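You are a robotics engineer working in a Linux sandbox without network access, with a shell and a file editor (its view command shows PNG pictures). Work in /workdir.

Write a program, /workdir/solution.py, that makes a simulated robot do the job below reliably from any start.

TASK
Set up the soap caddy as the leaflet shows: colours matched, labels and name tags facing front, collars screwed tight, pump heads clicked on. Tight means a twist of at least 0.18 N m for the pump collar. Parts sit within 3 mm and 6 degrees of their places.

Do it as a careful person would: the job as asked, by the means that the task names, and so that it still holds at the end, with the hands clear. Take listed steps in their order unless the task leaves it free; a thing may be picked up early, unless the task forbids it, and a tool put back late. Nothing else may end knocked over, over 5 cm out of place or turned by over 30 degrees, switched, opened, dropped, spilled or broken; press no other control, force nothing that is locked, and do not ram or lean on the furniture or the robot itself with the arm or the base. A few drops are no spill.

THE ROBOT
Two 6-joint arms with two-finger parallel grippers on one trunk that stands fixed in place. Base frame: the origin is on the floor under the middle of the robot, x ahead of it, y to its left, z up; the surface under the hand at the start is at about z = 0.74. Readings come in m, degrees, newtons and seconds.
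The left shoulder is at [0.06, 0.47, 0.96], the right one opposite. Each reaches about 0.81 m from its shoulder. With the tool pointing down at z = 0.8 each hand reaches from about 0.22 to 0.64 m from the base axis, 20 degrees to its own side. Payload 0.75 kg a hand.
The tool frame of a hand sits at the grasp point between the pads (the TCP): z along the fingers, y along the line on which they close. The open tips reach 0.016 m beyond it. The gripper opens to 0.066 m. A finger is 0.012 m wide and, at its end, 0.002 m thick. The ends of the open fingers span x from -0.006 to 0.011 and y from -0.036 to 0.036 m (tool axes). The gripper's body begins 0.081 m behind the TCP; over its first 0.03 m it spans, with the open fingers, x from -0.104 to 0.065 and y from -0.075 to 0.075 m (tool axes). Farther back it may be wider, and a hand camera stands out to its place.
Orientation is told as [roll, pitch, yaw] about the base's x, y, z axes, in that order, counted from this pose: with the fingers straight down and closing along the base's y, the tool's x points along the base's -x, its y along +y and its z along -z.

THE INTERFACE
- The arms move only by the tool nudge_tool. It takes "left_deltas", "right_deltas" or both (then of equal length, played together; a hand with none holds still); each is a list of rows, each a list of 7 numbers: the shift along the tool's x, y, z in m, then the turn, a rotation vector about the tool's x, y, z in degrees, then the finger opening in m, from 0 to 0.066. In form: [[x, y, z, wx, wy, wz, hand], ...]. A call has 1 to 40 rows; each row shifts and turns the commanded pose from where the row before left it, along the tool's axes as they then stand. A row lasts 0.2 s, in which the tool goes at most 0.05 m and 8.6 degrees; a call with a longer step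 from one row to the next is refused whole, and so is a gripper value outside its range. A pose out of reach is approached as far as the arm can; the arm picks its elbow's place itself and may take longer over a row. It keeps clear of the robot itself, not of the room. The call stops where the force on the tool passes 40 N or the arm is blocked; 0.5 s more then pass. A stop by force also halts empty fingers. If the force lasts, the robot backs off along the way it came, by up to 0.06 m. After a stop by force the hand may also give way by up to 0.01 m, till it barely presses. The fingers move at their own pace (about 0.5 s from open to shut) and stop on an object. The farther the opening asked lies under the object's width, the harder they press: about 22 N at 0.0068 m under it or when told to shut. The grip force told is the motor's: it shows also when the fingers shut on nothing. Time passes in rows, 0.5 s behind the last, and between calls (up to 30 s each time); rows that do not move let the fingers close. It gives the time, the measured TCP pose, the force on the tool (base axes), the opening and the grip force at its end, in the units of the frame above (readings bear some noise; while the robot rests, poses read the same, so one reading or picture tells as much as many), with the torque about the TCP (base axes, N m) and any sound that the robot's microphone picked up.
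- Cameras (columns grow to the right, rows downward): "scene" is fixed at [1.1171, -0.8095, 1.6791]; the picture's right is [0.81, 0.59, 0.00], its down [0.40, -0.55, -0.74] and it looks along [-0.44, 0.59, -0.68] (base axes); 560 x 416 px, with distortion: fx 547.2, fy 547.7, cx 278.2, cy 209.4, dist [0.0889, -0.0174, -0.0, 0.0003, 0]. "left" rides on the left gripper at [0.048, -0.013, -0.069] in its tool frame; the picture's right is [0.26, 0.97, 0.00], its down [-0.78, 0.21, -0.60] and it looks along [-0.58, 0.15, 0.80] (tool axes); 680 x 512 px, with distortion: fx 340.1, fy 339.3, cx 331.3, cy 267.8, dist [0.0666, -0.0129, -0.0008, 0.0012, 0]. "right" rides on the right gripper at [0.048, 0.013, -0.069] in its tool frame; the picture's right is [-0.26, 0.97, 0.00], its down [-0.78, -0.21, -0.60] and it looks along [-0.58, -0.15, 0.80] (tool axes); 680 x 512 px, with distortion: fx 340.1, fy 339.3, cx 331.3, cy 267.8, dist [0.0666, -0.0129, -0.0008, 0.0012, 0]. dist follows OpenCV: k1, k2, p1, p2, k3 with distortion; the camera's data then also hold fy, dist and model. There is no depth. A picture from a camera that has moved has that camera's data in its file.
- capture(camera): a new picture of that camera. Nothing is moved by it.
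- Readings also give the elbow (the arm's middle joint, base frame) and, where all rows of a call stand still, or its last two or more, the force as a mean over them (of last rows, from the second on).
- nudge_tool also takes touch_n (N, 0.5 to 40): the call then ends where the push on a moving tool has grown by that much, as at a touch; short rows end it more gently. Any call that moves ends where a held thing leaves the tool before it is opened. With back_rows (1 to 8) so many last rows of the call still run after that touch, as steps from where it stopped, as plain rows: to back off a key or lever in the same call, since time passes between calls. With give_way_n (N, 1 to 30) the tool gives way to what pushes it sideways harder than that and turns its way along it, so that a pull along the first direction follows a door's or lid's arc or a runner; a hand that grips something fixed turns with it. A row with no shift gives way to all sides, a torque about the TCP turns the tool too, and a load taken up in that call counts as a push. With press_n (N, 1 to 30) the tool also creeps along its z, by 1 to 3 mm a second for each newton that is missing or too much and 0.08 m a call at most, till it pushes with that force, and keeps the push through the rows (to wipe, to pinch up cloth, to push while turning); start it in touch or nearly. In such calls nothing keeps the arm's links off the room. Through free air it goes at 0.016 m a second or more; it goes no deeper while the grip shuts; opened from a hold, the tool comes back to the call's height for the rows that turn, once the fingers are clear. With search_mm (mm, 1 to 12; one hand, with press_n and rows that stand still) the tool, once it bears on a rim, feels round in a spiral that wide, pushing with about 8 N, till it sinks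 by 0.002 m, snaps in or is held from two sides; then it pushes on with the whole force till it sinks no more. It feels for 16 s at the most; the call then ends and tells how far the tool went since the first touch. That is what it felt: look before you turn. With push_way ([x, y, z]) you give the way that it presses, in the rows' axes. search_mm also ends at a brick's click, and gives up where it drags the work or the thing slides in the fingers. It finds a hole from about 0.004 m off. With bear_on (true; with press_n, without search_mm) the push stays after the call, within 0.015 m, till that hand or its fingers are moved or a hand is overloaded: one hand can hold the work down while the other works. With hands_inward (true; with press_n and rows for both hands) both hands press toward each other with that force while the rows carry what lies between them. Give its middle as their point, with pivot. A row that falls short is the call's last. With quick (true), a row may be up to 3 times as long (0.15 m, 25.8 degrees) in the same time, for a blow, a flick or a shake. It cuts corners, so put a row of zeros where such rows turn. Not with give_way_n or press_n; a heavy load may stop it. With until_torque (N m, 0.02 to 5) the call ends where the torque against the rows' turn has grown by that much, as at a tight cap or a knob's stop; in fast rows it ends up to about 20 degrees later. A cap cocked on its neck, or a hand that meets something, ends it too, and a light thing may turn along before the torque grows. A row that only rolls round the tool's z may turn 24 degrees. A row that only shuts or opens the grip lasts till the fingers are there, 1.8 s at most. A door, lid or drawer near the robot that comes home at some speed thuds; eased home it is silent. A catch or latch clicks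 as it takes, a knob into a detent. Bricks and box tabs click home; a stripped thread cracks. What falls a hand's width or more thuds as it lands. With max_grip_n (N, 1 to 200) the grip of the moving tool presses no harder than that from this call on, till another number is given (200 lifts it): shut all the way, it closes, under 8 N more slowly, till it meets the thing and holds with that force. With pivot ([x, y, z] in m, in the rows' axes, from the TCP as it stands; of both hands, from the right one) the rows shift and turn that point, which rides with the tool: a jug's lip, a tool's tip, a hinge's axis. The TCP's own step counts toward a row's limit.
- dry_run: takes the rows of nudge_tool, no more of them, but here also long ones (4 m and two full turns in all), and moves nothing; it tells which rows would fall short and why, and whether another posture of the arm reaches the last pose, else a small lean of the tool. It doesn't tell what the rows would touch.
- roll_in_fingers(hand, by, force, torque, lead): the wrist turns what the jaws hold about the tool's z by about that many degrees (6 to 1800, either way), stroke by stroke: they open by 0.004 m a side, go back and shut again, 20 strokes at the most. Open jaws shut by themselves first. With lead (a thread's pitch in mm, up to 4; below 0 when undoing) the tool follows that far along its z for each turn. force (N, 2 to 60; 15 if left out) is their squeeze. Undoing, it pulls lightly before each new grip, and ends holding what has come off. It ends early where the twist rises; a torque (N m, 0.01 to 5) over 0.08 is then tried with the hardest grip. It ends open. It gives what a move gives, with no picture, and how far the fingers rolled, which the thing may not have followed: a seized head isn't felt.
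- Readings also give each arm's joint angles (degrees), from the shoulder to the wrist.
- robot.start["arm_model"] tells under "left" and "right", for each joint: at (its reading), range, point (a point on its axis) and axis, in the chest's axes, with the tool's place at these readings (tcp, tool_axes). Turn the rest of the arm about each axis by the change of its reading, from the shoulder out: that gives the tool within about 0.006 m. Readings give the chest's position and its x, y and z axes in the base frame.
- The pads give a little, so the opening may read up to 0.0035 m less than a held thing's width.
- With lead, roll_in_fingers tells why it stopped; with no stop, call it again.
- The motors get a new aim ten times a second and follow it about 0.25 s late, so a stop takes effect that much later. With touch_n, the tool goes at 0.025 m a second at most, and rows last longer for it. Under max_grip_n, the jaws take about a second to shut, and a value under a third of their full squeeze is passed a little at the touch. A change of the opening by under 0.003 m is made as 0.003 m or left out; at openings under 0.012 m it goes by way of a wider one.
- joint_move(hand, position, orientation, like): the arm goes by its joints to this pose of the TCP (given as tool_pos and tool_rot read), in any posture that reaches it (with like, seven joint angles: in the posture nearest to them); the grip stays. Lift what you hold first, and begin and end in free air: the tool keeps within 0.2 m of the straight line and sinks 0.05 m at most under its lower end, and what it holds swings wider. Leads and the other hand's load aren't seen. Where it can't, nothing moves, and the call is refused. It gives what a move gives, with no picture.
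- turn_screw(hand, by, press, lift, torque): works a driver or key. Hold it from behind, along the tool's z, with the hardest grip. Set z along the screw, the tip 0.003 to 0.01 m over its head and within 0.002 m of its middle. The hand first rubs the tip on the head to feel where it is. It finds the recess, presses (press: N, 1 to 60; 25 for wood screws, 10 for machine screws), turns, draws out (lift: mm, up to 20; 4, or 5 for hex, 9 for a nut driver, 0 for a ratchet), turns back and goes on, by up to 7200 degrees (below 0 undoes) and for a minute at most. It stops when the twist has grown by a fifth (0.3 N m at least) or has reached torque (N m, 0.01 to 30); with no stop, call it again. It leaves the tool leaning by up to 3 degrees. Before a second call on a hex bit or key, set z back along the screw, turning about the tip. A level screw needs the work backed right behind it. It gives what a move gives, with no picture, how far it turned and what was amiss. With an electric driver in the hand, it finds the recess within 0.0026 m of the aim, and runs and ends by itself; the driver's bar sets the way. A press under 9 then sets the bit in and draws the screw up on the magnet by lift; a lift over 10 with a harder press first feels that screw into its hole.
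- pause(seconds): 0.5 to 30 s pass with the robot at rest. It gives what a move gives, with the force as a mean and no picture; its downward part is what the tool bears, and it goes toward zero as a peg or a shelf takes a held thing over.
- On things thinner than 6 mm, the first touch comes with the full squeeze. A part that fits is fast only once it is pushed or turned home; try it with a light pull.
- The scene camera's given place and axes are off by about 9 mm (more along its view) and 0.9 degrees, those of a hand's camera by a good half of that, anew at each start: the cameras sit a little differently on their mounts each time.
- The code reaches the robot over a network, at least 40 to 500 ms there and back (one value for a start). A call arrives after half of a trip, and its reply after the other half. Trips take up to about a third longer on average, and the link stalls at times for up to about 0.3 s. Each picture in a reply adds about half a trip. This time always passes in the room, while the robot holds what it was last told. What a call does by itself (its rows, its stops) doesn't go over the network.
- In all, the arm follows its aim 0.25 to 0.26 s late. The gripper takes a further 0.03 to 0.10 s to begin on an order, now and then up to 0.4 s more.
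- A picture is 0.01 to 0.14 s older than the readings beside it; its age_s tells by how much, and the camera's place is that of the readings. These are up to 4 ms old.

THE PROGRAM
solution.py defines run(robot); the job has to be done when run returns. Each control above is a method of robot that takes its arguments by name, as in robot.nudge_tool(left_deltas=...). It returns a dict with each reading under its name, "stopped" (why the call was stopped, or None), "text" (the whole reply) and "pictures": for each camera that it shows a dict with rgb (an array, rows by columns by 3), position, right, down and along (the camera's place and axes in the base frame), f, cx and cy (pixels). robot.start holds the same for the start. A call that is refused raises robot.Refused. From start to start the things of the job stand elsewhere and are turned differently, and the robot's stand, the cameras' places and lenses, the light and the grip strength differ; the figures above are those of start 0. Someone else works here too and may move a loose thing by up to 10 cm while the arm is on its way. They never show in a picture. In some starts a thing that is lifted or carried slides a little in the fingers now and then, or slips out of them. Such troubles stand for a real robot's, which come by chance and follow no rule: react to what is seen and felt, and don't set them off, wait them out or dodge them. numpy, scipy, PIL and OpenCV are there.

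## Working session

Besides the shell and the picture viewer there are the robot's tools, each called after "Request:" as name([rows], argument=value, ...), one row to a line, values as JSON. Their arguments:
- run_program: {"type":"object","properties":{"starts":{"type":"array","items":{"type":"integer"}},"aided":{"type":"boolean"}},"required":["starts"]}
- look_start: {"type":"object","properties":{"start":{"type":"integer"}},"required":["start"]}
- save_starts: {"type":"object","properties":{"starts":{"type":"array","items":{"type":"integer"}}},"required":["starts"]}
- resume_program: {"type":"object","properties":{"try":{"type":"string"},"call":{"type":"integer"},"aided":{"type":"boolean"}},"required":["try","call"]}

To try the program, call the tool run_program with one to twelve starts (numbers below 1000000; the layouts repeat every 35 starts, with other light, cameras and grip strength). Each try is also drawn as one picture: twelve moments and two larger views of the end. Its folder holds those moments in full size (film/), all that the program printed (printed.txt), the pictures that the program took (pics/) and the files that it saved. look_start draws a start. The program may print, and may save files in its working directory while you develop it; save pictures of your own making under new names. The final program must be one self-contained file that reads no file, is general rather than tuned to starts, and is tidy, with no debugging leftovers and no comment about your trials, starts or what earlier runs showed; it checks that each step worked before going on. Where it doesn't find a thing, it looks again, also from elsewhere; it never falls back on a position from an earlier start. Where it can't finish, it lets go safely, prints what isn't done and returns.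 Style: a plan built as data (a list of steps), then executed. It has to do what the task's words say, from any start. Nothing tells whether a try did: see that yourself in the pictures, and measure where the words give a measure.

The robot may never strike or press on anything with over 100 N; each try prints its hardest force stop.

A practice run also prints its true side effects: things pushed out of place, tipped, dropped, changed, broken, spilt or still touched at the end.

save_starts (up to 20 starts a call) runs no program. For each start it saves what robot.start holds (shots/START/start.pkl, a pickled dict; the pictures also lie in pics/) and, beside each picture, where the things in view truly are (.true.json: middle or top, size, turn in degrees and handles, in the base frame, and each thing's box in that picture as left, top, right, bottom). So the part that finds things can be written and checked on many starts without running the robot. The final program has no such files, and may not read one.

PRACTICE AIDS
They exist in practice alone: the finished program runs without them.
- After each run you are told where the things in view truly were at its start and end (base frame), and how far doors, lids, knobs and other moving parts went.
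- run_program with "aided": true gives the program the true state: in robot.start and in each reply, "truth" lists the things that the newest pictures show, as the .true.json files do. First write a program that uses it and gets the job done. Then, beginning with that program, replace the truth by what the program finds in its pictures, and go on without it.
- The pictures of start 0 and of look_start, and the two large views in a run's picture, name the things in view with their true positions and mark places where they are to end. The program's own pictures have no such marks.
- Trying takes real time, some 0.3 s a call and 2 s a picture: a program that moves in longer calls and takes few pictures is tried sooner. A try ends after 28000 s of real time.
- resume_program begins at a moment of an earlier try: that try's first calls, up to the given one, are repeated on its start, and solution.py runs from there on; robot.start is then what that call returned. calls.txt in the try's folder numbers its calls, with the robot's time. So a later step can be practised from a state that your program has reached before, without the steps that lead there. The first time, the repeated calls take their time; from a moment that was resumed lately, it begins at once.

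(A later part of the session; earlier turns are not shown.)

```bash
cd /workdir; cat dev/m_job.py
```

```text
# ---------------------------------------------------------------------- the job

ROUND_PARTS, STANDING_PARTS = ("pump", "collar"), ("bottle", "collar", "clip", "head")
CADDY_SPOTS = [upright(x, y, 0) for x, ys in ((-43, (-37, -18, 0, 18, 37)), (-15, (-30, 0, 30)), (15, (0,)))
               for y in ys]
FROM_BEHIND, FROM_THE_SIDE = [(0, 1, 0), (0.85, 0, 0.5)], [(1, 0, 0.45)]
ALLOWED_SHIFT, ALLOWED_TURN, LIMIT_SHIFT, LIMIT_TURN = 1.8, 3.0, 3.0, 6.0
UNDOABLE, ELBOW_ROOM = 100.0, 95.0


class Job(Hands):
    """Where each part belongs, and getting it there."""

    def places(self, kind, colour, any_way_round=False):
        """The sites at which a part of a kind is in its place at the station of a colour."""
        fit = FITS[kind]
        base, = self.all(fit.base, None if fit.base == "caddy" else colour)
        station = pose((0, PITCH * (COLOURS.index(colour) - 1) * (base is self.caddy), 0))
        return [Site(base, station @ upright(*fit.seat, yaw), (fit.entry + 12) * fit.way)
                for yaw in (range(0, 360, 30) if kind in ROUND_PARTS or any_way_round else [0])]

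    def occupant(self, kind, colour):
        place = self.places(kind, colour)[0]
        return next((thing for thing in self.all(kind) if thing.parent is place.base and not thing.lost
                     and size(thing.local[:3, 3] - place.seat[:3, 3]) < 16), None)

    def part_for(self, kind, colour):
        """The part for a station: the one of its colour, or one that is there, in a hand or still loose."""
        held = [arm.held for arm in self.arms.values() if arm.held and arm.held.kind == kind]
        loose = sorted((thing for thing in self.all(kind) if thing.parent is None), key=lambda thing: thing.frame[1, 3])
        return next(filter(None, [*self.all(kind, colour), self.occupant(kind, colour), *held, *loose]))

    def rests(self, thing, room):
        """Where a thing can be put down on its way: in the empty places of its kind, or on free ground.
        A clip may sit on a stem any way round, also on its own."""
        sites = [site for colour in COLOURS if thing.kind in ("tag", "bottle", "pump", "clip")
                 and self.occupant(thing.kind, colour) in (None, thing)
                 for site in self.places(thing.kind, colour, thing.kind == "clip")[colour == thing.colour:]]
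        return sites + ([] if thing.kind in ("tag", "pump") else self.free_ground(thing, room))

    def free_ground(self, thing, room):
        return free_spots(room, thing.kind, spots(range(-80, 181, 35), range(-385, 386, 35)))

    def next_leg(self, thing, goals):
        """How best to go on bringing a thing to a goal, from where it stands or is held.
        A tag may go from hand to hand."""
        arms, room, holder = self.arms.values(), self.room(without=[thing]), self.holder_of(thing)
        if holder:
            fetch = [(holder, [holder.hold._replace(tool=inverse(thing.local))], np.zeros(1))]
        else:
            source = Site(thing.parent, thing.local, FITS[thing.kind].lift * UP)
            fetch = choices_at(arms, room, thing.kind, source, thing.failed_holds)
        leg = plan_carry(arms, room, thing.kind, fetch, goals, functools.cache(lambda: self.rests(thing, room)))
        if thing.kind != "tag":
            return leg
        first = cheapest(Leg(arm, holds[costs.argmin()], None, costs.min()) for arm, holds, costs in fetch)
        return cheapest([leg, plan_passes(first, easiest(arms, room, "tag", goals[0]))])

    def put_aside(self, arm):
        """Stand the held thing on free ground; a tag or a pump, which cannot stand, where it was taken."""
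        thing, room = arm.held, self.room(without=self.missing)
        sites = [thing.last_site] if thing.kind in ("tag", "pump") else self.free_ground(thing, room)
        hold = arm.hold._replace(tool=raised(arm.hold.tool, 6))
        self.set_down(arm, cheapest(best_legs([(arm, [hold], 0)], room, sites)).site)

    def deposit(self, arm, site):
        """Leave the held thing at a site."""
        thing = arm.held
        thing.next_site = site
        if site.base is None:
            return self.set_down(arm, site)
        if not self.insert(arm, site.base, site.seat):
            if thing.kind not in ("tag", "pump"):
                self.put_aside(arm)
            raise Trouble(f"the {thing} does not go into its place")
        height = max(self.way_out(thing, site.base, site.seat), 0) if thing.kind == "collar" else 0
        self.leave_in(arm, site.base, raised(site.seat, height))

    def bring(self, thing, goals):
        """Bring a thing to one of the goals, by way of rests or of the other hand if need be."""
        for _ in range(5):
            leg = self.next_leg(thing, goals)
            if leg.arm is None:
                break
            arm = leg.arm
            print('==', thing, desc(leg, thing), leg.site.frame[:3, 3], 'passes', len(leg.passes))
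            if arm.held is not thing:
                self.take(arm, thing, leg.hold)
            for hold in leg.passes:
                self.hand_over(arm, hold)
                arm = arm.other
            self.deposit(arm, leg.site)
            if any(leg.site is goal for goal in goals):
                return
        raise Trouble(f"the {thing} cannot be brought to its place")

    def rehearse(self, carries, spot, later):
        """What it would cost to do carries with the caddy at a spot; what can wait counts for a tenth."""
        kept, total = self.belief.keep(), 0.0
        self.caddy.local = spot
        for carry_now, weight in [*zip(carries, itertools.repeat(1.0)), *zip(later, itertools.repeat(0.1))]:
            thing, goals = self.part_for(*carry_now), self.places(*carry_now)
            total += weight * min(self.next_leg(thing, goals).cost, UNDOABLE)
            thing.put(goals[0].base, goals[0].seat, spread(0, 0))
        self.belief.restore(kept)
        return total

    def find_parts(self):
        """Find every part; the tags' holders are under the tags."""
        for arm in self.arms.values():
            arm.relax()
        self.find_lost()
        for holder, tag in zip(self.all("holder"), self.all("tag")):
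            holder.local, holder.lost = tag.frame.copy(), False

    def clear_way(self, colour):
        """If a bottle keeps the hands from a tag, stand that bottle behind the tray."""
        tag, = self.all("tag", colour)
        bottle = min(self.all("bottle"), key=tag.distance_to)
        source = Site(None, tag.frame, FITS["tag"].lift * UP)
        hindered, free = [easiest(self.arms.values(), self.room(without=gone), "tag", source).cost
                          for gone in ([tag], [tag, bottle])]
        if hindered > free + 0.7 or self.holder_of(bottle):
            sites = free_spots(self.room(without=[bottle]), "bottle", spots([-170], range(-400, -279, 30)))
            self.bring(bottle, [site for site in sites if site.frame[0, 0] > 0.99])

    def arrange_caddy(self, carries, later=()):
        """Draw the caddy to where the arms can best do the carries, unless it stands well enough."""
        costs = [self.rehearse(carries, spot, later) for spot in CADDY_SPOTS]
        target = CADDY_SPOTS[np.argmin(costs)]
        print('   spots', np.array(costs))
        for _ in range(7):
            miss, cost = step_between(self.caddy.frame, target), self.rehearse(carries, self.caddy.frame, later)
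            print('   caddy miss', mm(miss), round(cost, 1))
            will_do = abs(np.degrees(miss[5])) < 3 and cost < 1.15 * min(costs) + 2
            if will_do or size(miss[:2]) + 100 * abs(miss[5]) < 4:
                return
            self.drag(target)
        raise Trouble("the caddy does not come to where it is needed")

    def hindrance(self, thing, goals):
        """The loose neighbour that keeps the hands from a loose thing and can itself be fetched, if there is one."""
        for other in sorted(self.things, key=thing.distance_to):
            if other.kind in STANDING_PARTS and not other.parent and 0 < thing.distance_to(other) < ELBOW_ROOM:
                source = Site(None, other.local, FITS[other.kind].lift * UP)
                other.local = raised(source.seat, -1000)
                leg, other.local = self.next_leg(thing, goals), source.seat
                if leg.arm and easiest(self.arms.values(), self.room(without=[other]), other.kind, source).arm:
                    return other
        return None

    def stand_apart(self, thing):
        """Stand a thing, facing front, on ground that is well away from the other parts."""
        others = [other for other in self.things if other is not thing and other.kind not in ("tray", "holder")]
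        sites = [site for site in self.free_ground(thing, self.room(without=[thing])) if site.frame[0, 0] > 0.99]
        self.bring(thing, [site for site in sites if min(other.distance_to(site) for other in others) > ELBOW_ROOM])

    def put(self, kind, colour):
        """Put a part in its place at the station of a colour."""
        thing, goals = self.part_for(kind, colour), self.places(kind, colour)
        if thing is self.occupant(kind, colour) and (kind != "clip" or abs(yaw_of(thing.local)) < 20):
            return
        if not thing.parent and self.next_leg(thing, goals).arm is None:
            neighbour = self.hindrance(thing, goals)
            if str(neighbour) == str(thing):
                thing = neighbour
            elif neighbour:
                self.stand_apart(neighbour)
            elif kind == "tag":
                self.arrange_caddy([(kind, colour)])
        self.bring(thing, goals)

    def fasten(self, kind, colour):
        """Screw a collar tight or click a head on, unless that is done."""
        self.put(kind, colour)
        thing = self.occupant(kind, colour)
        if not thing.is_fast:
            self.tighten(thing) if kind == "collar" else self.press_again(thing, self.places(kind, colour)[0])

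    def check(self, kind, colour):
        """Look afresh at a part that sits loosely: put it back if it has gone, and straighten it if it has shifted."""
        self.fasten(kind, colour) if kind == "head" else self.put(kind, colour)
        thing, place = self.occupant(kind, colour), self.places(kind, colour)[0]
        thing.loosen(SEATED_DOUBTS[kind])
        self.park(self.nearest_arm(thing.frame[:3, 3]).other)
        self.locate(thing, FROM_BEHIND)
        miss = step_between(place.frame, thing.frame)
        print('   check', thing, mm(miss), err(self, thing), yaws(self, None))
        if size(miss[:3]) > ALLOWED_SHIFT or abs(np.degrees(miss[5])) > ALLOWED_TURN:
            if thing is self.occupant(kind, colour):
                self.straighten(thing, place)
            raise Trouble(f"the {thing} does not sit as it should")

    def confirm(self, kind, colour):
        """Look afresh at a clip that is under its head, and tap it back if it has shifted toward the limits.
        Sideways it keeps to the stem, as the head does."""
        clip, head, taps = self.occupant(kind, colour), self.occupant("head", colour), Counter()
        place = self.places(kind, colour)[0]
        while head and clip and clip.parent is place.base:
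            clip.put(place.base, upright(clip.local[0, 3], head.local[1, 3], place.seat[2, 3], yaw_of(clip.local)),
                     spread((1.5, 0.35, 0.05), (0.05, 0.05, 6)))
            self.locate(clip, FROM_THE_SIDE, rise=40, play=0.5)
            miss = inverse(place.frame) @ clip.frame
            out, turn = miss[0, 3], yaw_of(miss)
            print('   confirm', clip, mm(step_between(place.frame, clip.frame)), err(self, clip), fine(self, place.base), yaws(self, None))
            is_done = (out < 2.2 and abs(turn) < 3.7) or sum(taps.values()) == 6
            if is_done and size(miss[:3, 3]) < LIMIT_SHIFT and abs(turn) < LIMIT_TURN:
                return
            if is_done or clip.parent is not place.base:
                break
            way = (-1, 0, 0) if out >= 2.2 else (0, -np.sign(turn), 0)
            taps[way] += 1
            self.tap(clip, head, np.array(way), 0.4 * taps[way] + 0.5 * out * abs(way[0]))
        raise Failure(f"the {kind} is out of its place")

    def note_drop(self, thing):
        """A thing has slipped out: it is likely to be where it came from or was going, or else straight below."""
        x, y = thing.frame[:2, 3]
        sites = [site for site in (thing.last_site, thing.next_site) if site and size(site.frame[:2, 3] - (x, y)) < 15]
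        base, seat, _ = sites[0] if sites else (None, upright(x, y, ground(x, y), yaw_of(thing.frame)), None)
        thing.put(base, seat, spread(3, (1, 1, 5)))
        thing.missed = DOUBTFUL

    def recover(self):
        """After trouble: note what has dropped, open empty fingers and draw the hands back."""
        for arm in self.arms.values():
            if arm.held and (arm.held.is_fast or arm.width < 0.4 * arm.hold.width):
                self.note_drop(arm.held)
                arm.held = None
            if arm.held:
                arm.held.put(arm.tool, inverse(arm.hold.tool), sliding(3, 3) + spread(0.3, 1))
            arm.relax()
            if not arm.held and not arm.opening and arm.width > 1:
                arm.grip(min(arm.width + 16, OPEN))
            arm.back_out()

    def attempt(self, step):
        """Do a step, with further tries after trouble. Returns None, or what went wrong in the end."""
        trouble = None
        for thing in self.things:
            thing.is_faint = False
        for _ in range(5):
            try:
                if trouble:
                    self.recover()
                if step.action not in (Job.find_parts, Job.withdraw):
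                    self.review()
                return step.action(self, *step.arguments)
            except (Trouble, self.robot.Refused) as error:
                trouble = str(error)
                print('TROUBLE', step.text, ':', trouble, self.robot.calls)
            except Failure as error:
                return str(error)
            except Exception as error:  # whatever else goes wrong, the hands still have to let go safely
                trouble = repr(error)
                print('TROUBLE CRASH', step.text, traceback.format_exc())
        return trouble

    def withdraw(self):
        """Put down what is still held, and take the hands away."""
        self.recover()
        for arm in self.arms.values():
            if arm.held:
                self.put_aside(arm)
        for arm in self.arms.values():
            self.park(arm)

    def work(self, plan):
        """Go through the steps. After one that fails the hands let go, and stop if the rest depends on it."""
        for number, step in enumerate(plan):
            trouble = self.attempt(step)
            if trouble:
                say(f"Could not {step.text}: {trouble}.")
                if self.attempt(PLAN[-1]) or step.action in (Job.find_parts, Job.put, Job.fasten):
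                    say("Not done:", "; ".join(later.text for later in plan[number:]))
                    return


Step = namedtuple("Step", "text action arguments")
CARRIES = {kind: [(kind, colour) for colour in COLOURS[::way]]
           for kind, way in (("tag", -1), ("bottle", -1), ("pump", 1), ("collar", 1), ("clip", -1), ("head", 1))}
AFTER_TAGS = [each for kind in CARRIES if kind != "tag" for each in CARRIES[kind]]


def steps_for(kind, *actions):
    """For each station in turn, a step for each of the texts, actions and kinds of parts."""
    return [Step(text.format(colour), action, (*(other or [kind]), colour))
            for _, colour in CARRIES[kind] for text, action, *other in actions]


PLAN = [
    Step("find the parts", Job.find_parts, ()),
    *[Step(f"clear the way to the {colour} tag", Job.clear_way, (colour,)) for colour in COLOURS],
    Step("draw the caddy within reach for the tags", Job.arrange_caddy, (CARRIES["tag"], AFTER_TAGS)),
    *steps_for("tag", ("put the {} name tag into its slot", Job.put)),
    Step("draw the caddy within reach for the rest", Job.arrange_caddy, (AFTER_TAGS,)),
    *steps_for("bottle", ("stand the {} bottle in its pocket", Job.put)),
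    *steps_for("pump", ("put a pump into the {} bottle", Job.put)),
    *steps_for("collar", ("put a collar on the {} bottle", Job.put),
               ("screw the {} bottle's collar tight", Job.fasten)),
    *steps_for("clip", ("slide the {} lock clip on", Job.put)),
    *steps_for("head", ("see that the {} lock clip sits right", Job.check, "clip"),
               ("click a head onto the {} bottle", Job.fasten)),
    *steps_for("head", ("see that the {} bottle's head faces front", Job.check)),
    *steps_for("clip", ("see that the {} lock clip is still on", Job.confirm)),
    Step("take the hands away", Job.withdraw, ()),
]
```

```bash
cd /workdir; cat dev/f_arm.py dev/d_kin.py
```

```text
# ---------------------------------------------------------------------- moving a soft arm

HINDRANCES, LINK_BALLS = ("out of reach", "leant on something"), 12


class Trouble(Exception):
    """A step did not go as it should."""


def between(start, end, share):
    return shifted(start, share * step_between(start, end))


def straight(poses, pace):
    """Poses along straight lines from the first pose through the others, about pace millimetres apart."""
    path = []
    for start, end in zip(poses, poses[1:]):
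        step = step_between(start, end)
        count = int(max(size(step[:3]), 200 * size(step[3:])) / pace) + 1
        path += [between(start, end, (k + 1) / count) for k in range(count)]


class Arm:
    """One arm. Its joints trail their aims by an amount that depends on the way they last moved, so
    every aim is set ahead by that lag, and the lag is learnt from the readings."""

    LAG = np.radians([[0.1, 0.65, 0.55, 0.12, 0.25, 0.12], [-0.1, -0.35, 0.1, -0.12, -0.1, -0.12]])
    STIFFNESS = np.array([80.0, 220.0, 200.0, 50.0, 50.0, 10.0]) * 1000

    def __init__(self, robot, belief, stand, side):
        self.robot, self.side = robot, side
        self.other = self.held = self.hold = self.free_spot = None
        self.reply, self.joints = robot.start, read_joints(side, robot.start)
        self.aim = self.asked = self.joints
        self.ways, self.learnt = np.zeros(6, int), np.zeros((2, 6))
        self.opening, self.width = OPEN, 1000 * robot.start[side + "_gripper_width"]
        self.shoulder = Body(belief, stand, shoulder_of(side), spread(6, 0.5))
        self.linkage = Linkage(belief, self.shoulder, self.joints)
        self.tool = Body(belief, self.linkage, np.eye(4), spread(1, 0.3), fingers(self.width))
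        self.palm = Body(belief, self.tool, np.eye(4), np.zeros((0, 0)), PALM)
        view = View(robot.start["pictures"][side])
        stated = inverse(read_tool(side, robot.start)) @ view.stated
        self.camera = Body(belief, self.tool, fit_mount(view, stated, self.width)[0], spread(0.2, 0.06))

    @property
    def frame(self):
        return self.tool.frame

    @property
    def berth(self):
        """How far the arm should keep from things on its way: the farther, the less sure its own place is."""
        return 12 + 1.5 * self.tool.doubt_against(None)

    def solve(self, tools):
        """The joint readings at which the tool truly has these poses, and what they cost."""
        true, span = joints_for(inverse(self.shoulder.frame) @ tools @ inverse(self.tool.local))
        joints = true
        for _ in range(2):
            joints = joints + true - self.linkage.true_joints(joints)
        return joints, strain(joints, span)

    def balls(self, joints, opening=None):
        """Balls that cover the arm and what it holds, for rows of joint angles."""
        frames = [self.shoulder.frame @ frame for frame in chain(self.linkage.true_joints(joints))]
        hand = hand_balls(self.width if opening is None else opening)
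        if self.held and opening is None:
            skin = skin_of(self.held.kind, self.held.local)
            hand = np.vstack([hand, np.c_[skin, np.full(len(skin), 2.0)]])
        parts = [(frames[1], [(x, 0, 0, 58) for x in (180, 240, 300)]),
                 (frames[2], [(x, 0, 0, 42) for x in range(60, 301, 30)]), (frames[6] @ self.tool.local, hand)]
        return np.concatenate([np.concatenate([
            np.array(balls)[:, :3] @ frame[:, :3, :3].transpose(0, 2, 1) + frame[:, None, :3, 3],
            np.tile(np.array(balls)[:, 3:], (len(joints), 1, 1))], -1) for frame, balls in parts], 1)

    def lag(self, joints, ways):
        """How far each joint rests from its aim after moving down (way 0) or up (way 1)."""
        frames = chain(joints)
        heading = frames[0][:3, 0]
        load = heading @ (0.006 * frames[2] + 0.0105 * frames[4] + 0.004 * frames[6])[:3, 3]
        lag = self.LAG + self.learnt
        lag[:, 1] += np.radians([0.16, 0.1]) * load
        return lag[ways, np.arange(6)]

    def learn(self, miss, gain):
        miss = np.clip(miss, -0.012, 0.012)
        self.learnt[self.ways, np.arange(6)] += gain * miss
        self.learnt[1 - self.ways, np.arange(6)] += 0.4 * gain * miss
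        self.learnt = np.clip(self.learnt, -0.02, 0.02)

    def note(self, reply):
        for arm in (self, self.other):
            arm.reply, arm.width = reply, 1000 * reply[arm.side + "_gripper_width"]
            arm.tool.shape = fingers(arm.width)
            arm.joints = read_joints(arm.side, reply)
            arm.linkage.moved_to(arm.joints)

    def check(self):
        """Raise if the last call lost what is held, or ended early."""
        cut_short = self.reply["stopped"] or next((words for words in HINDRANCES if words in self.reply["text"]), None)
        if cut_short:
            self.aim = self.joints
        if self.held and not self.opening and self.width < 0.4 * self.hold.width:
            raise Trouble(f"the {self.held} slipped out of the fingers")
        if cut_short:
            raise Trouble(f"the {self.side} arm was held up: {cut_short}")

    def send(self, aims, still=0):
        """Play aims of the joints as rows of the tool, and so many rows that stand still after them."""
        rows, last = [], chain(self.aim)[6]
        for aim in aims:
            target = chain(aim)[6]
            step = step_between(np.eye(4), inverse(last) @ target)
            count = int(max(size(step[:3]) / 48, np.degrees(size(step[3:])) / 8.4)) + 1
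            start = last
            for k in range(count):
                now = between(start, target, (k + 1) / count)
                step = step_between(np.eye(4), inverse(last) @ now)
                rows.append(np.r_[step[:3] / 1000, np.degrees(step[3:]), self.opening / 1000].tolist())
                last = now
        rows += [[0.0] * 6 + [self.opening / 1000]] * still
        self.aim = aims[-1] if aims else self.aim
        for first in range(0, len(rows), 40):
            self.note(self.robot.nudge_tool(**{self.side + "_deltas": rows[first:first + 40]}))
            self.check()

    def follow(self, path, exact=True, free=True, start=None):
        """Move through joint angles. If exact, a joint that reverses first takes up its play.
        free: nothing is touched, so that what is missed at the end is lag."""
        aims, last, moved = [], self.joints if start is None else start, np.zeros(6, bool)
        self.asked = path[-1]
        for joints in path:
            if (joints < LIMITS[0]).any() or (joints > LIMITS[1]).any() or np.abs(joints - last).max() > 0.5:
                raise Trouble(f"the {self.side} arm cannot go that way")
            moving = np.abs(joints - last) > np.radians(0.01)
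            ways = np.where(moving, joints > last, self.ways).astype(int)
            lag = self.lag(joints, ways)
            if exact and (ways != self.ways)[:3].any():
                aims.append(last - lag)
            aims.append(joints - lag)
            last, self.ways, moved = np.where(moving, joints, last), ways, moved | moving
        self.send(aims, still=int(exact))
        if free:
            self.learn((self.joints - path[-1]) * moved, 0.6)

    def fly(self, path):
        """Follow a route through free air, and remember where it ends as a spot to come back to."""
        self.free_spot = None
        self.follow(path, exact=False)
        self.free_spot = carry(self.frame, FINGERTIP)

    def back_out(self):
        """Draw the hand back to where it came from, or else lift it."""
        shift = 30 * UP if self.free_spot is None else self.free_spot - carry(self.frame, FINGERTIP)
        if size(shift) > 3:
            self.line(pose(shift) @ self.frame, pace=8, free=False)

    def miss(self, target, point):
        """The step that would bring the tool to a pose, about a point of the tool."""
        return step_between(self.frame @ pose(point), target @ pose(point))

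    def line(self, *targets, pace=20.0, free=True):
        """Move the tool along straight lines, by about pace millimetres a row."""
        self.follow(list(self.solve(straight([self.frame, *targets], pace))[0]), free=free)

    def reach(self, target, within, point=FINGERTIP):
        """Go straight to a pose nearby, and correct what is missed."""
        for _ in range(3):
            self.line(target, pace=6)
            if size(self.miss(target, point)[:3]) < within:
                return

    def glide(self, *targets, pace=2.0):
        """Go on slowly in touch with something: from the pose last asked for, not from the one reached."""
        start = self.shoulder.frame @ chain(self.linkage.true_joints(self.asked))[6] @ self.tool.local
        self.follow(list(self.solve(straight([start, *targets], pace))[0]), free=False, start=self.asked)

    def grip(self, opening):
        self.opening = float(opening)
        self.send([], still=1)

    def aim_at(self, aim):
        """Give the joints an absolute aim nearby: it is met more exactly than the end of a row."""
        if np.abs(aim - self.joints).max() > 0.35:
            raise Trouble(f"the {self.side} arm is far from where it should be")
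        tool, sign = shoulder_of(self.side) @ chain(aim)[6], SIGN[self.side]
        try:
            reply = self.robot.joint_move(
                hand=self.side, position=(tool[:3, 3] / 1000).tolist(),
                orientation=Rotation.from_matrix(tool[:3, :3] @ TOOL_DOWN).as_euler("xyz", degrees=True).tolist(),
                like=np.insert(np.degrees(aim) * [sign, 1, 1, sign, 1, sign], 2, 0).tolist())
        except self.robot.Refused:
            self.send([aim], still=1)
        else:
            self.aim = aim
            self.note(reply)
            self.check()

    def relax(self):
        """Aim at where the arm is, so that it presses on nothing."""
        self.aim_at(self.joints - self.lag(self.joints, np.zeros(6, int)) / 2
                    - self.lag(self.joints, np.ones(6, int)) / 2)

    def twist(self):
        """The torque against a clockwise turn about the vertical, from the last joint: it has the least friction."""
        axis = read_tool(self.side, self.reply)[:3, 2]
        return self.reply[self.side + "_moment"] @ axis / axis[2]

    def give(self, joints, force, point):
        """How far the joints yield when a point of the tool pushes with a force (world axes)."""
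        frames = chain(joints)
        force = self.shoulder.frame[:3, :3].T @ force
        return jacobian(frames).T @ np.r_[force, np.cross(frames[6][:3, :3] @ point, force)] / self.STIFFNESS

    def press(self, target, force=np.zeros(3), point=FINGERTIP):
        """Go on to a pose, so as to push there with a force."""
        joints = self.solve(target)[0]
        self.aim_at(joints - self.lag(joints, self.ways) + self.give(joints, force, point))

    def shove(self, target, point):
        """Go straight to a pose against friction, pushing the harder along the way the more the tool trails."""
        start, way, force = self.frame, self.miss(target, point)[:3], 7.0
        count = int(size(way) / 10) + 1
        self.ways = (self.solve(target)[0] > self.joints).astype(int)
        for k in range(1, count + 5):
            goal = between(start, target, min(k / count, 1))
            joints, last = self.solve(goal)[0], self.aim
            aim = joints - self.lag(joints, self.ways) + self.give(joints, force * unit(way), point)
            self.send([last + share * (aim - last) for share in (0.33, 0.67, 1)], still=1)
            behind = self.miss(goal, point)[:3] @ unit(way)
            if k >= count and behind < 2:
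                return
            force = np.clip(force + 0.5 * behind, 0, 20)


# ---------------------------------------------------------------------- the arms' geometry

SIGN = {"right": 1, "left": -1}
UPPER_ARM, FOREARM, HAND = 305.94, 300.0, 199.7
ELBOW_BEND = np.radians(78.69)
JOINT_AXIS = (2, 1, 1, 0, 1, 0)
LIMITS = np.radians([[-110, -104, 2, -175, 0, -175], [110, 70, 150, 175, 126, 175]])
LONGEST_SPAN = 600.0
TOOL_DOWN = np.diag([-1.0, 1.0, -1.0])
TOOL_IN_LINK = pose((HAND, 0, 0), about("y", 90))


def chain(joints):
    """The frames of the six links and of the tool, from the shoulder, for one set of angles or many."""
    angles = np.moveaxis(joints + np.array([0, -ELBOW_BEND, ELBOW_BEND - np.pi / 2, 0, 0, 0]), -1, 0)
    frames = [np.eye(4)]
    for angle, axis, length in zip(angles, JOINT_AXIS, (0, 0, UPPER_ARM, FOREARM, 0, 0)):
        link = np.tile(pose((length, 0, 0)), np.shape(angle) + (1, 1))
        a, b = (axis + 1) % 3, (axis + 2) % 3
        link[..., a, a] = link[..., b, b] = np.cos(angle)
        link[..., b, a], link[..., a, b] = np.sin(angle), -np.sin(angle)
        frames.append(frames[-1] @ link)
    return frames[1:] + [frames[-1] @ TOOL_IN_LINK]


def jacobian(frames):
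    """How the joints shift the tool (rows 0-2) and turn it (rows 3-5)."""
    axes = np.array([frame[:3, axis] for frame, axis in zip(frames, JOINT_AXIS)])
    return np.c_[np.cross(axes, frames[6][:3, 3] - np.array([frame[:3, 3] for frame in frames[:6]])), axes].T


def joints_for(tools):
    """The joint angles for tool poses (from the shoulder), and the distances to the wrist that they ask for."""
    wrist = tools[..., :3, 3] - HAND * tools[..., :3, 2]
    span = np.linalg.norm(wrist, axis=-1)
    reach = np.clip(span, 100, UPPER_ARM + FOREARM - 1e-3)
    waist, slope = np.arctan2(wrist[..., 1], wrist[..., 0]), np.arcsin(wrist[..., 2] / span)
    upper = slope + np.arccos((UPPER_ARM ** 2 + reach ** 2 - FOREARM ** 2) / (2 * UPPER_ARM * reach))
    lower = slope - np.arccos((FOREARM ** 2 + reach ** 2 - UPPER_ARM ** 2) / (2 * FOREARM * reach))
    along = np.stack([np.cos(waist) * np.cos(lower), np.sin(waist) * np.cos(lower), np.sin(lower)], -1)
    across = np.stack([-np.sin(waist), np.cos(waist), 0 * waist], -1)
    hand = np.stack([along, across, np.cross(along, across)], -2) @ tools[..., :3, :3] @ TOOL_IN_LINK[:3, :3].T
    shoulder = ELBOW_BEND - upper
    return np.stack([waist, shoulder, np.pi / 2 - shoulder - lower, np.arctan2(hand[..., 1, 0], -hand[..., 2, 0]),
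                     np.arccos(np.clip(hand[..., 0, 0], -1, 1)), np.arctan2(hand[..., 0, 1], hand[..., 0, 2])],
                    -1), span


def strain(joints, span):
    """A cost that grows toward the joints' limits and the stretched arm, and is endless too near them."""
    room = np.degrees(np.minimum(joints - LIMITS[0], LIMITS[1] - joints)) / [8, 2.5, 5, 7, 10, 7]
    cost = (np.maximum(3 - room, 0) ** 2).sum(-1) / 4 + np.maximum(span - 565, 0) ** 2 / 1200
    return np.where((room.min(-1) > 1) & (span < LONGEST_SPAN), cost, np.inf)


def leaning(tilt, azimuth, camera_up):
    """Tool axes with the wrist tilted away from the vertical, toward an azimuth (degrees)."""
    return about("z", azimuth - 180) @ about("y", -tilt) @ TOOL_DOWN @ about("z", 180 if camera_up else 0)


def shoulder_of(side):
    return pose((60, -470 * SIGN[side], 960))


def read_tool(side, reply):
    turn = Rotation.from_euler("xyz", reply[side + "_tool_rot"], degrees=True).as_matrix()
    return pose(1000 * np.array(reply[side + "_tool_pos"]), turn @ TOOL_DOWN)


def read_joints(side, reply):
    """Joint angles from a reply, sharpened by its finer reading of the tool's pose."""
    sign = SIGN[side]
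    joints = np.radians(np.array(reply[side + "_joint angles"])[[0, 1, 3, 4, 5, 6]] * [sign, 1, 1, sign, 1, sign])
    frames = chain(joints)
    miss = step_between(frames[6], inverse(shoulder_of(side)) @ read_tool(side, reply))
    weight = np.repeat([0.012, 1.0], 3)
    rows = np.vstack([jacobian(frames) * weight[:, None], np.eye(6)])
    return joints + np.linalg.lstsq(rows, np.r_[miss * weight, np.zeros(6)], rcond=None)[0]


class Linkage(Body):
    """An arm's end in its shoulder's frame. What is estimated are the errors of the joints' readings:
    a constant, a sine and a cosine of the angle, and a slack that changes as the joint moves."""

    SLACK = np.radians([0.03, 0.04, 0.06, 0.2, 0.25, 0.1])

    def __init__(self, belief, shoulder, joints):
        sigmas = np.r_[np.radians([1, 1, 1, 2.5, 2.5, 2.5] + [0.3] * 12), self.SLACK]
        self.joints, self.errors, self.belief, self.parent = joints, np.zeros(24), belief, shoulder
        self.update()
        belief.add(self, np.diag(sigmas ** 2))

    @staticmethod
    def terms(joints):
        return np.stack([np.ones_like(joints), np.sin(joints), np.cos(joints), np.ones_like(joints)], -2)

    def true_joints(self, joints):
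        return joints + (self.terms(joints) * self.errors.reshape(4, 6)).sum(-2)

    def update(self):
        self.frames = chain(self.true_joints(self.joints))
        self.local = self.frames[6]

    def correct(self, step):
        self.errors = self.errors + step
        self.update()

    def own_rows(self):
        return (jacobian(self.frames)[:, None] * self.terms(self.joints)).reshape(6, 24)

    def moved_to(self, joints):
        memory = np.exp(-np.degrees(np.abs(joints - self.joints)) / 3 - 0.01)
        span = slice(self.span.stop - 6, self.span.stop)
        rows = np.zeros((6, len(self.belief.doubt)))
        rows[:, span] = np.diag(memory)
        self.belief.rewrite(span, rows, np.diag((1 - memory ** 2) * self.SLACK ** 2))
        self.joints, self.errors = joints, self.errors * np.r_[np.ones(18), memory]
        self.update()


# ---------------------------------------------------------------------- the gripper and its camera

OPEN = 66.0
FINGERTIP = np.array([3.5, 0.0, 15.8])
BLADE = ((-60, 7.1, 33.6, -27.8, 24.1), (15.8, 0, 2.3, -1.4, 8.36))
KNUCKLE = ((-66, 7.9, 31, 0, 26), (-46, 5.8, 27, 0, 26), (-38, 5, 25, 0, 22.5), (-32, 4.4, 22, 0, 17))
PALM = Shape([box(-26, 20, -76, 76, -100, -66), box(-120, -20, -25, 25, -140, -92), box(20, 70, -25, 25, -110, -66),
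              box(-32, 32, -32, 32, -240, -100)])


def fingers(opening, pieces=(BLADE, KNUCKLE)):
    """Both fingers in the tool's frame. A piece lists sections: z, inner and outer y, low and high x."""
    return Shape([[[(x, way * (opening / 2 + y), z)
                    for x, y in [(high, outer), (0.8 * low, outer), (low, inner), (high, inner)][::way]]
                   for z, inner, outer, low, high in piece] for piece in pieces for way in (1, -1)])


def hand_balls(opening):
    """Balls that cover a hand and the room that it needs: x, y, z in the tool's frame, and the radius."""
    balls = [(x, y, -85, 16) for x in (-11, 4) for y in range(-60, 61, 20)]
    balls += [(55, 10, -79, 15), (55, -10, -79, 15), (35, 0, -100, 20), (-45, 0, -120, 22), (-70, 0, -125, 22),
              (-98, 0, -115, 28), (-5, 0, -112, 32), (0, 0, -145, 30), (0, 0, -175, 30)]
    for z in (14.5, 9, 3, -5, -15, -28, -43, -58):
        inner, outer, low, high = [np.interp(z, *np.array(BLADE)[:, [0, k]].T) for k in (1, 2, 3, 4)]
        radius = (outer - inner) / 2
        balls += [(x, way * (opening + inner + outer) / 2, z, radius) for way in (1, -1)
                  for x in np.linspace(low + 0.6 * radius, high - 0.6 * radius, 3)]
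    balls = np.array(balls)
    balls[:, 3] += 1.0 + 0.04 * (FINGERTIP[2] - balls[:, 2])
    return balls


def fit_mount(view, stated, opening):
    """Where a hand's camera truly sits in the tool's frame, from the open fingers that it sees."""
    belief = Belief()
    blades = Body(belief, None, np.eye(4), spread(0, 0), fingers(opening, [BLADE]), -BRIGHT)
    knuckles = Body(belief, None, np.eye(4), spread(0, 0), fingers(opening, [KNUCKLE]))
    camera = Body(belief, None, stated, spread(6, 0.35))
    shot = Shot(view, camera, [(knuckles, 3.0)])
    outline = shot.outline(blades, spacing=9.0)
    shifts = np.stack(np.meshgrid(*[np.linspace(-most, most, 31) for most in (17, 17, 30)]), -1).reshape(-1, 3)
    score = outline.scores(view.project(outline.seen - shifts[:, None]), 3.0) * (1 - shifts ** 2 @ (4e-4, 4e-4, 1e-4))
    start = np.zeros(len(belief.doubt))
    start[camera.span][:3] = stated[:3, :3] @ shifts[score.argmax()]
    adjust(belief, shot, [blades], (8, 6, 4, 3, 2, 1.5, 1), start)
    return camera.frame, shot.outline(blades).match()
```

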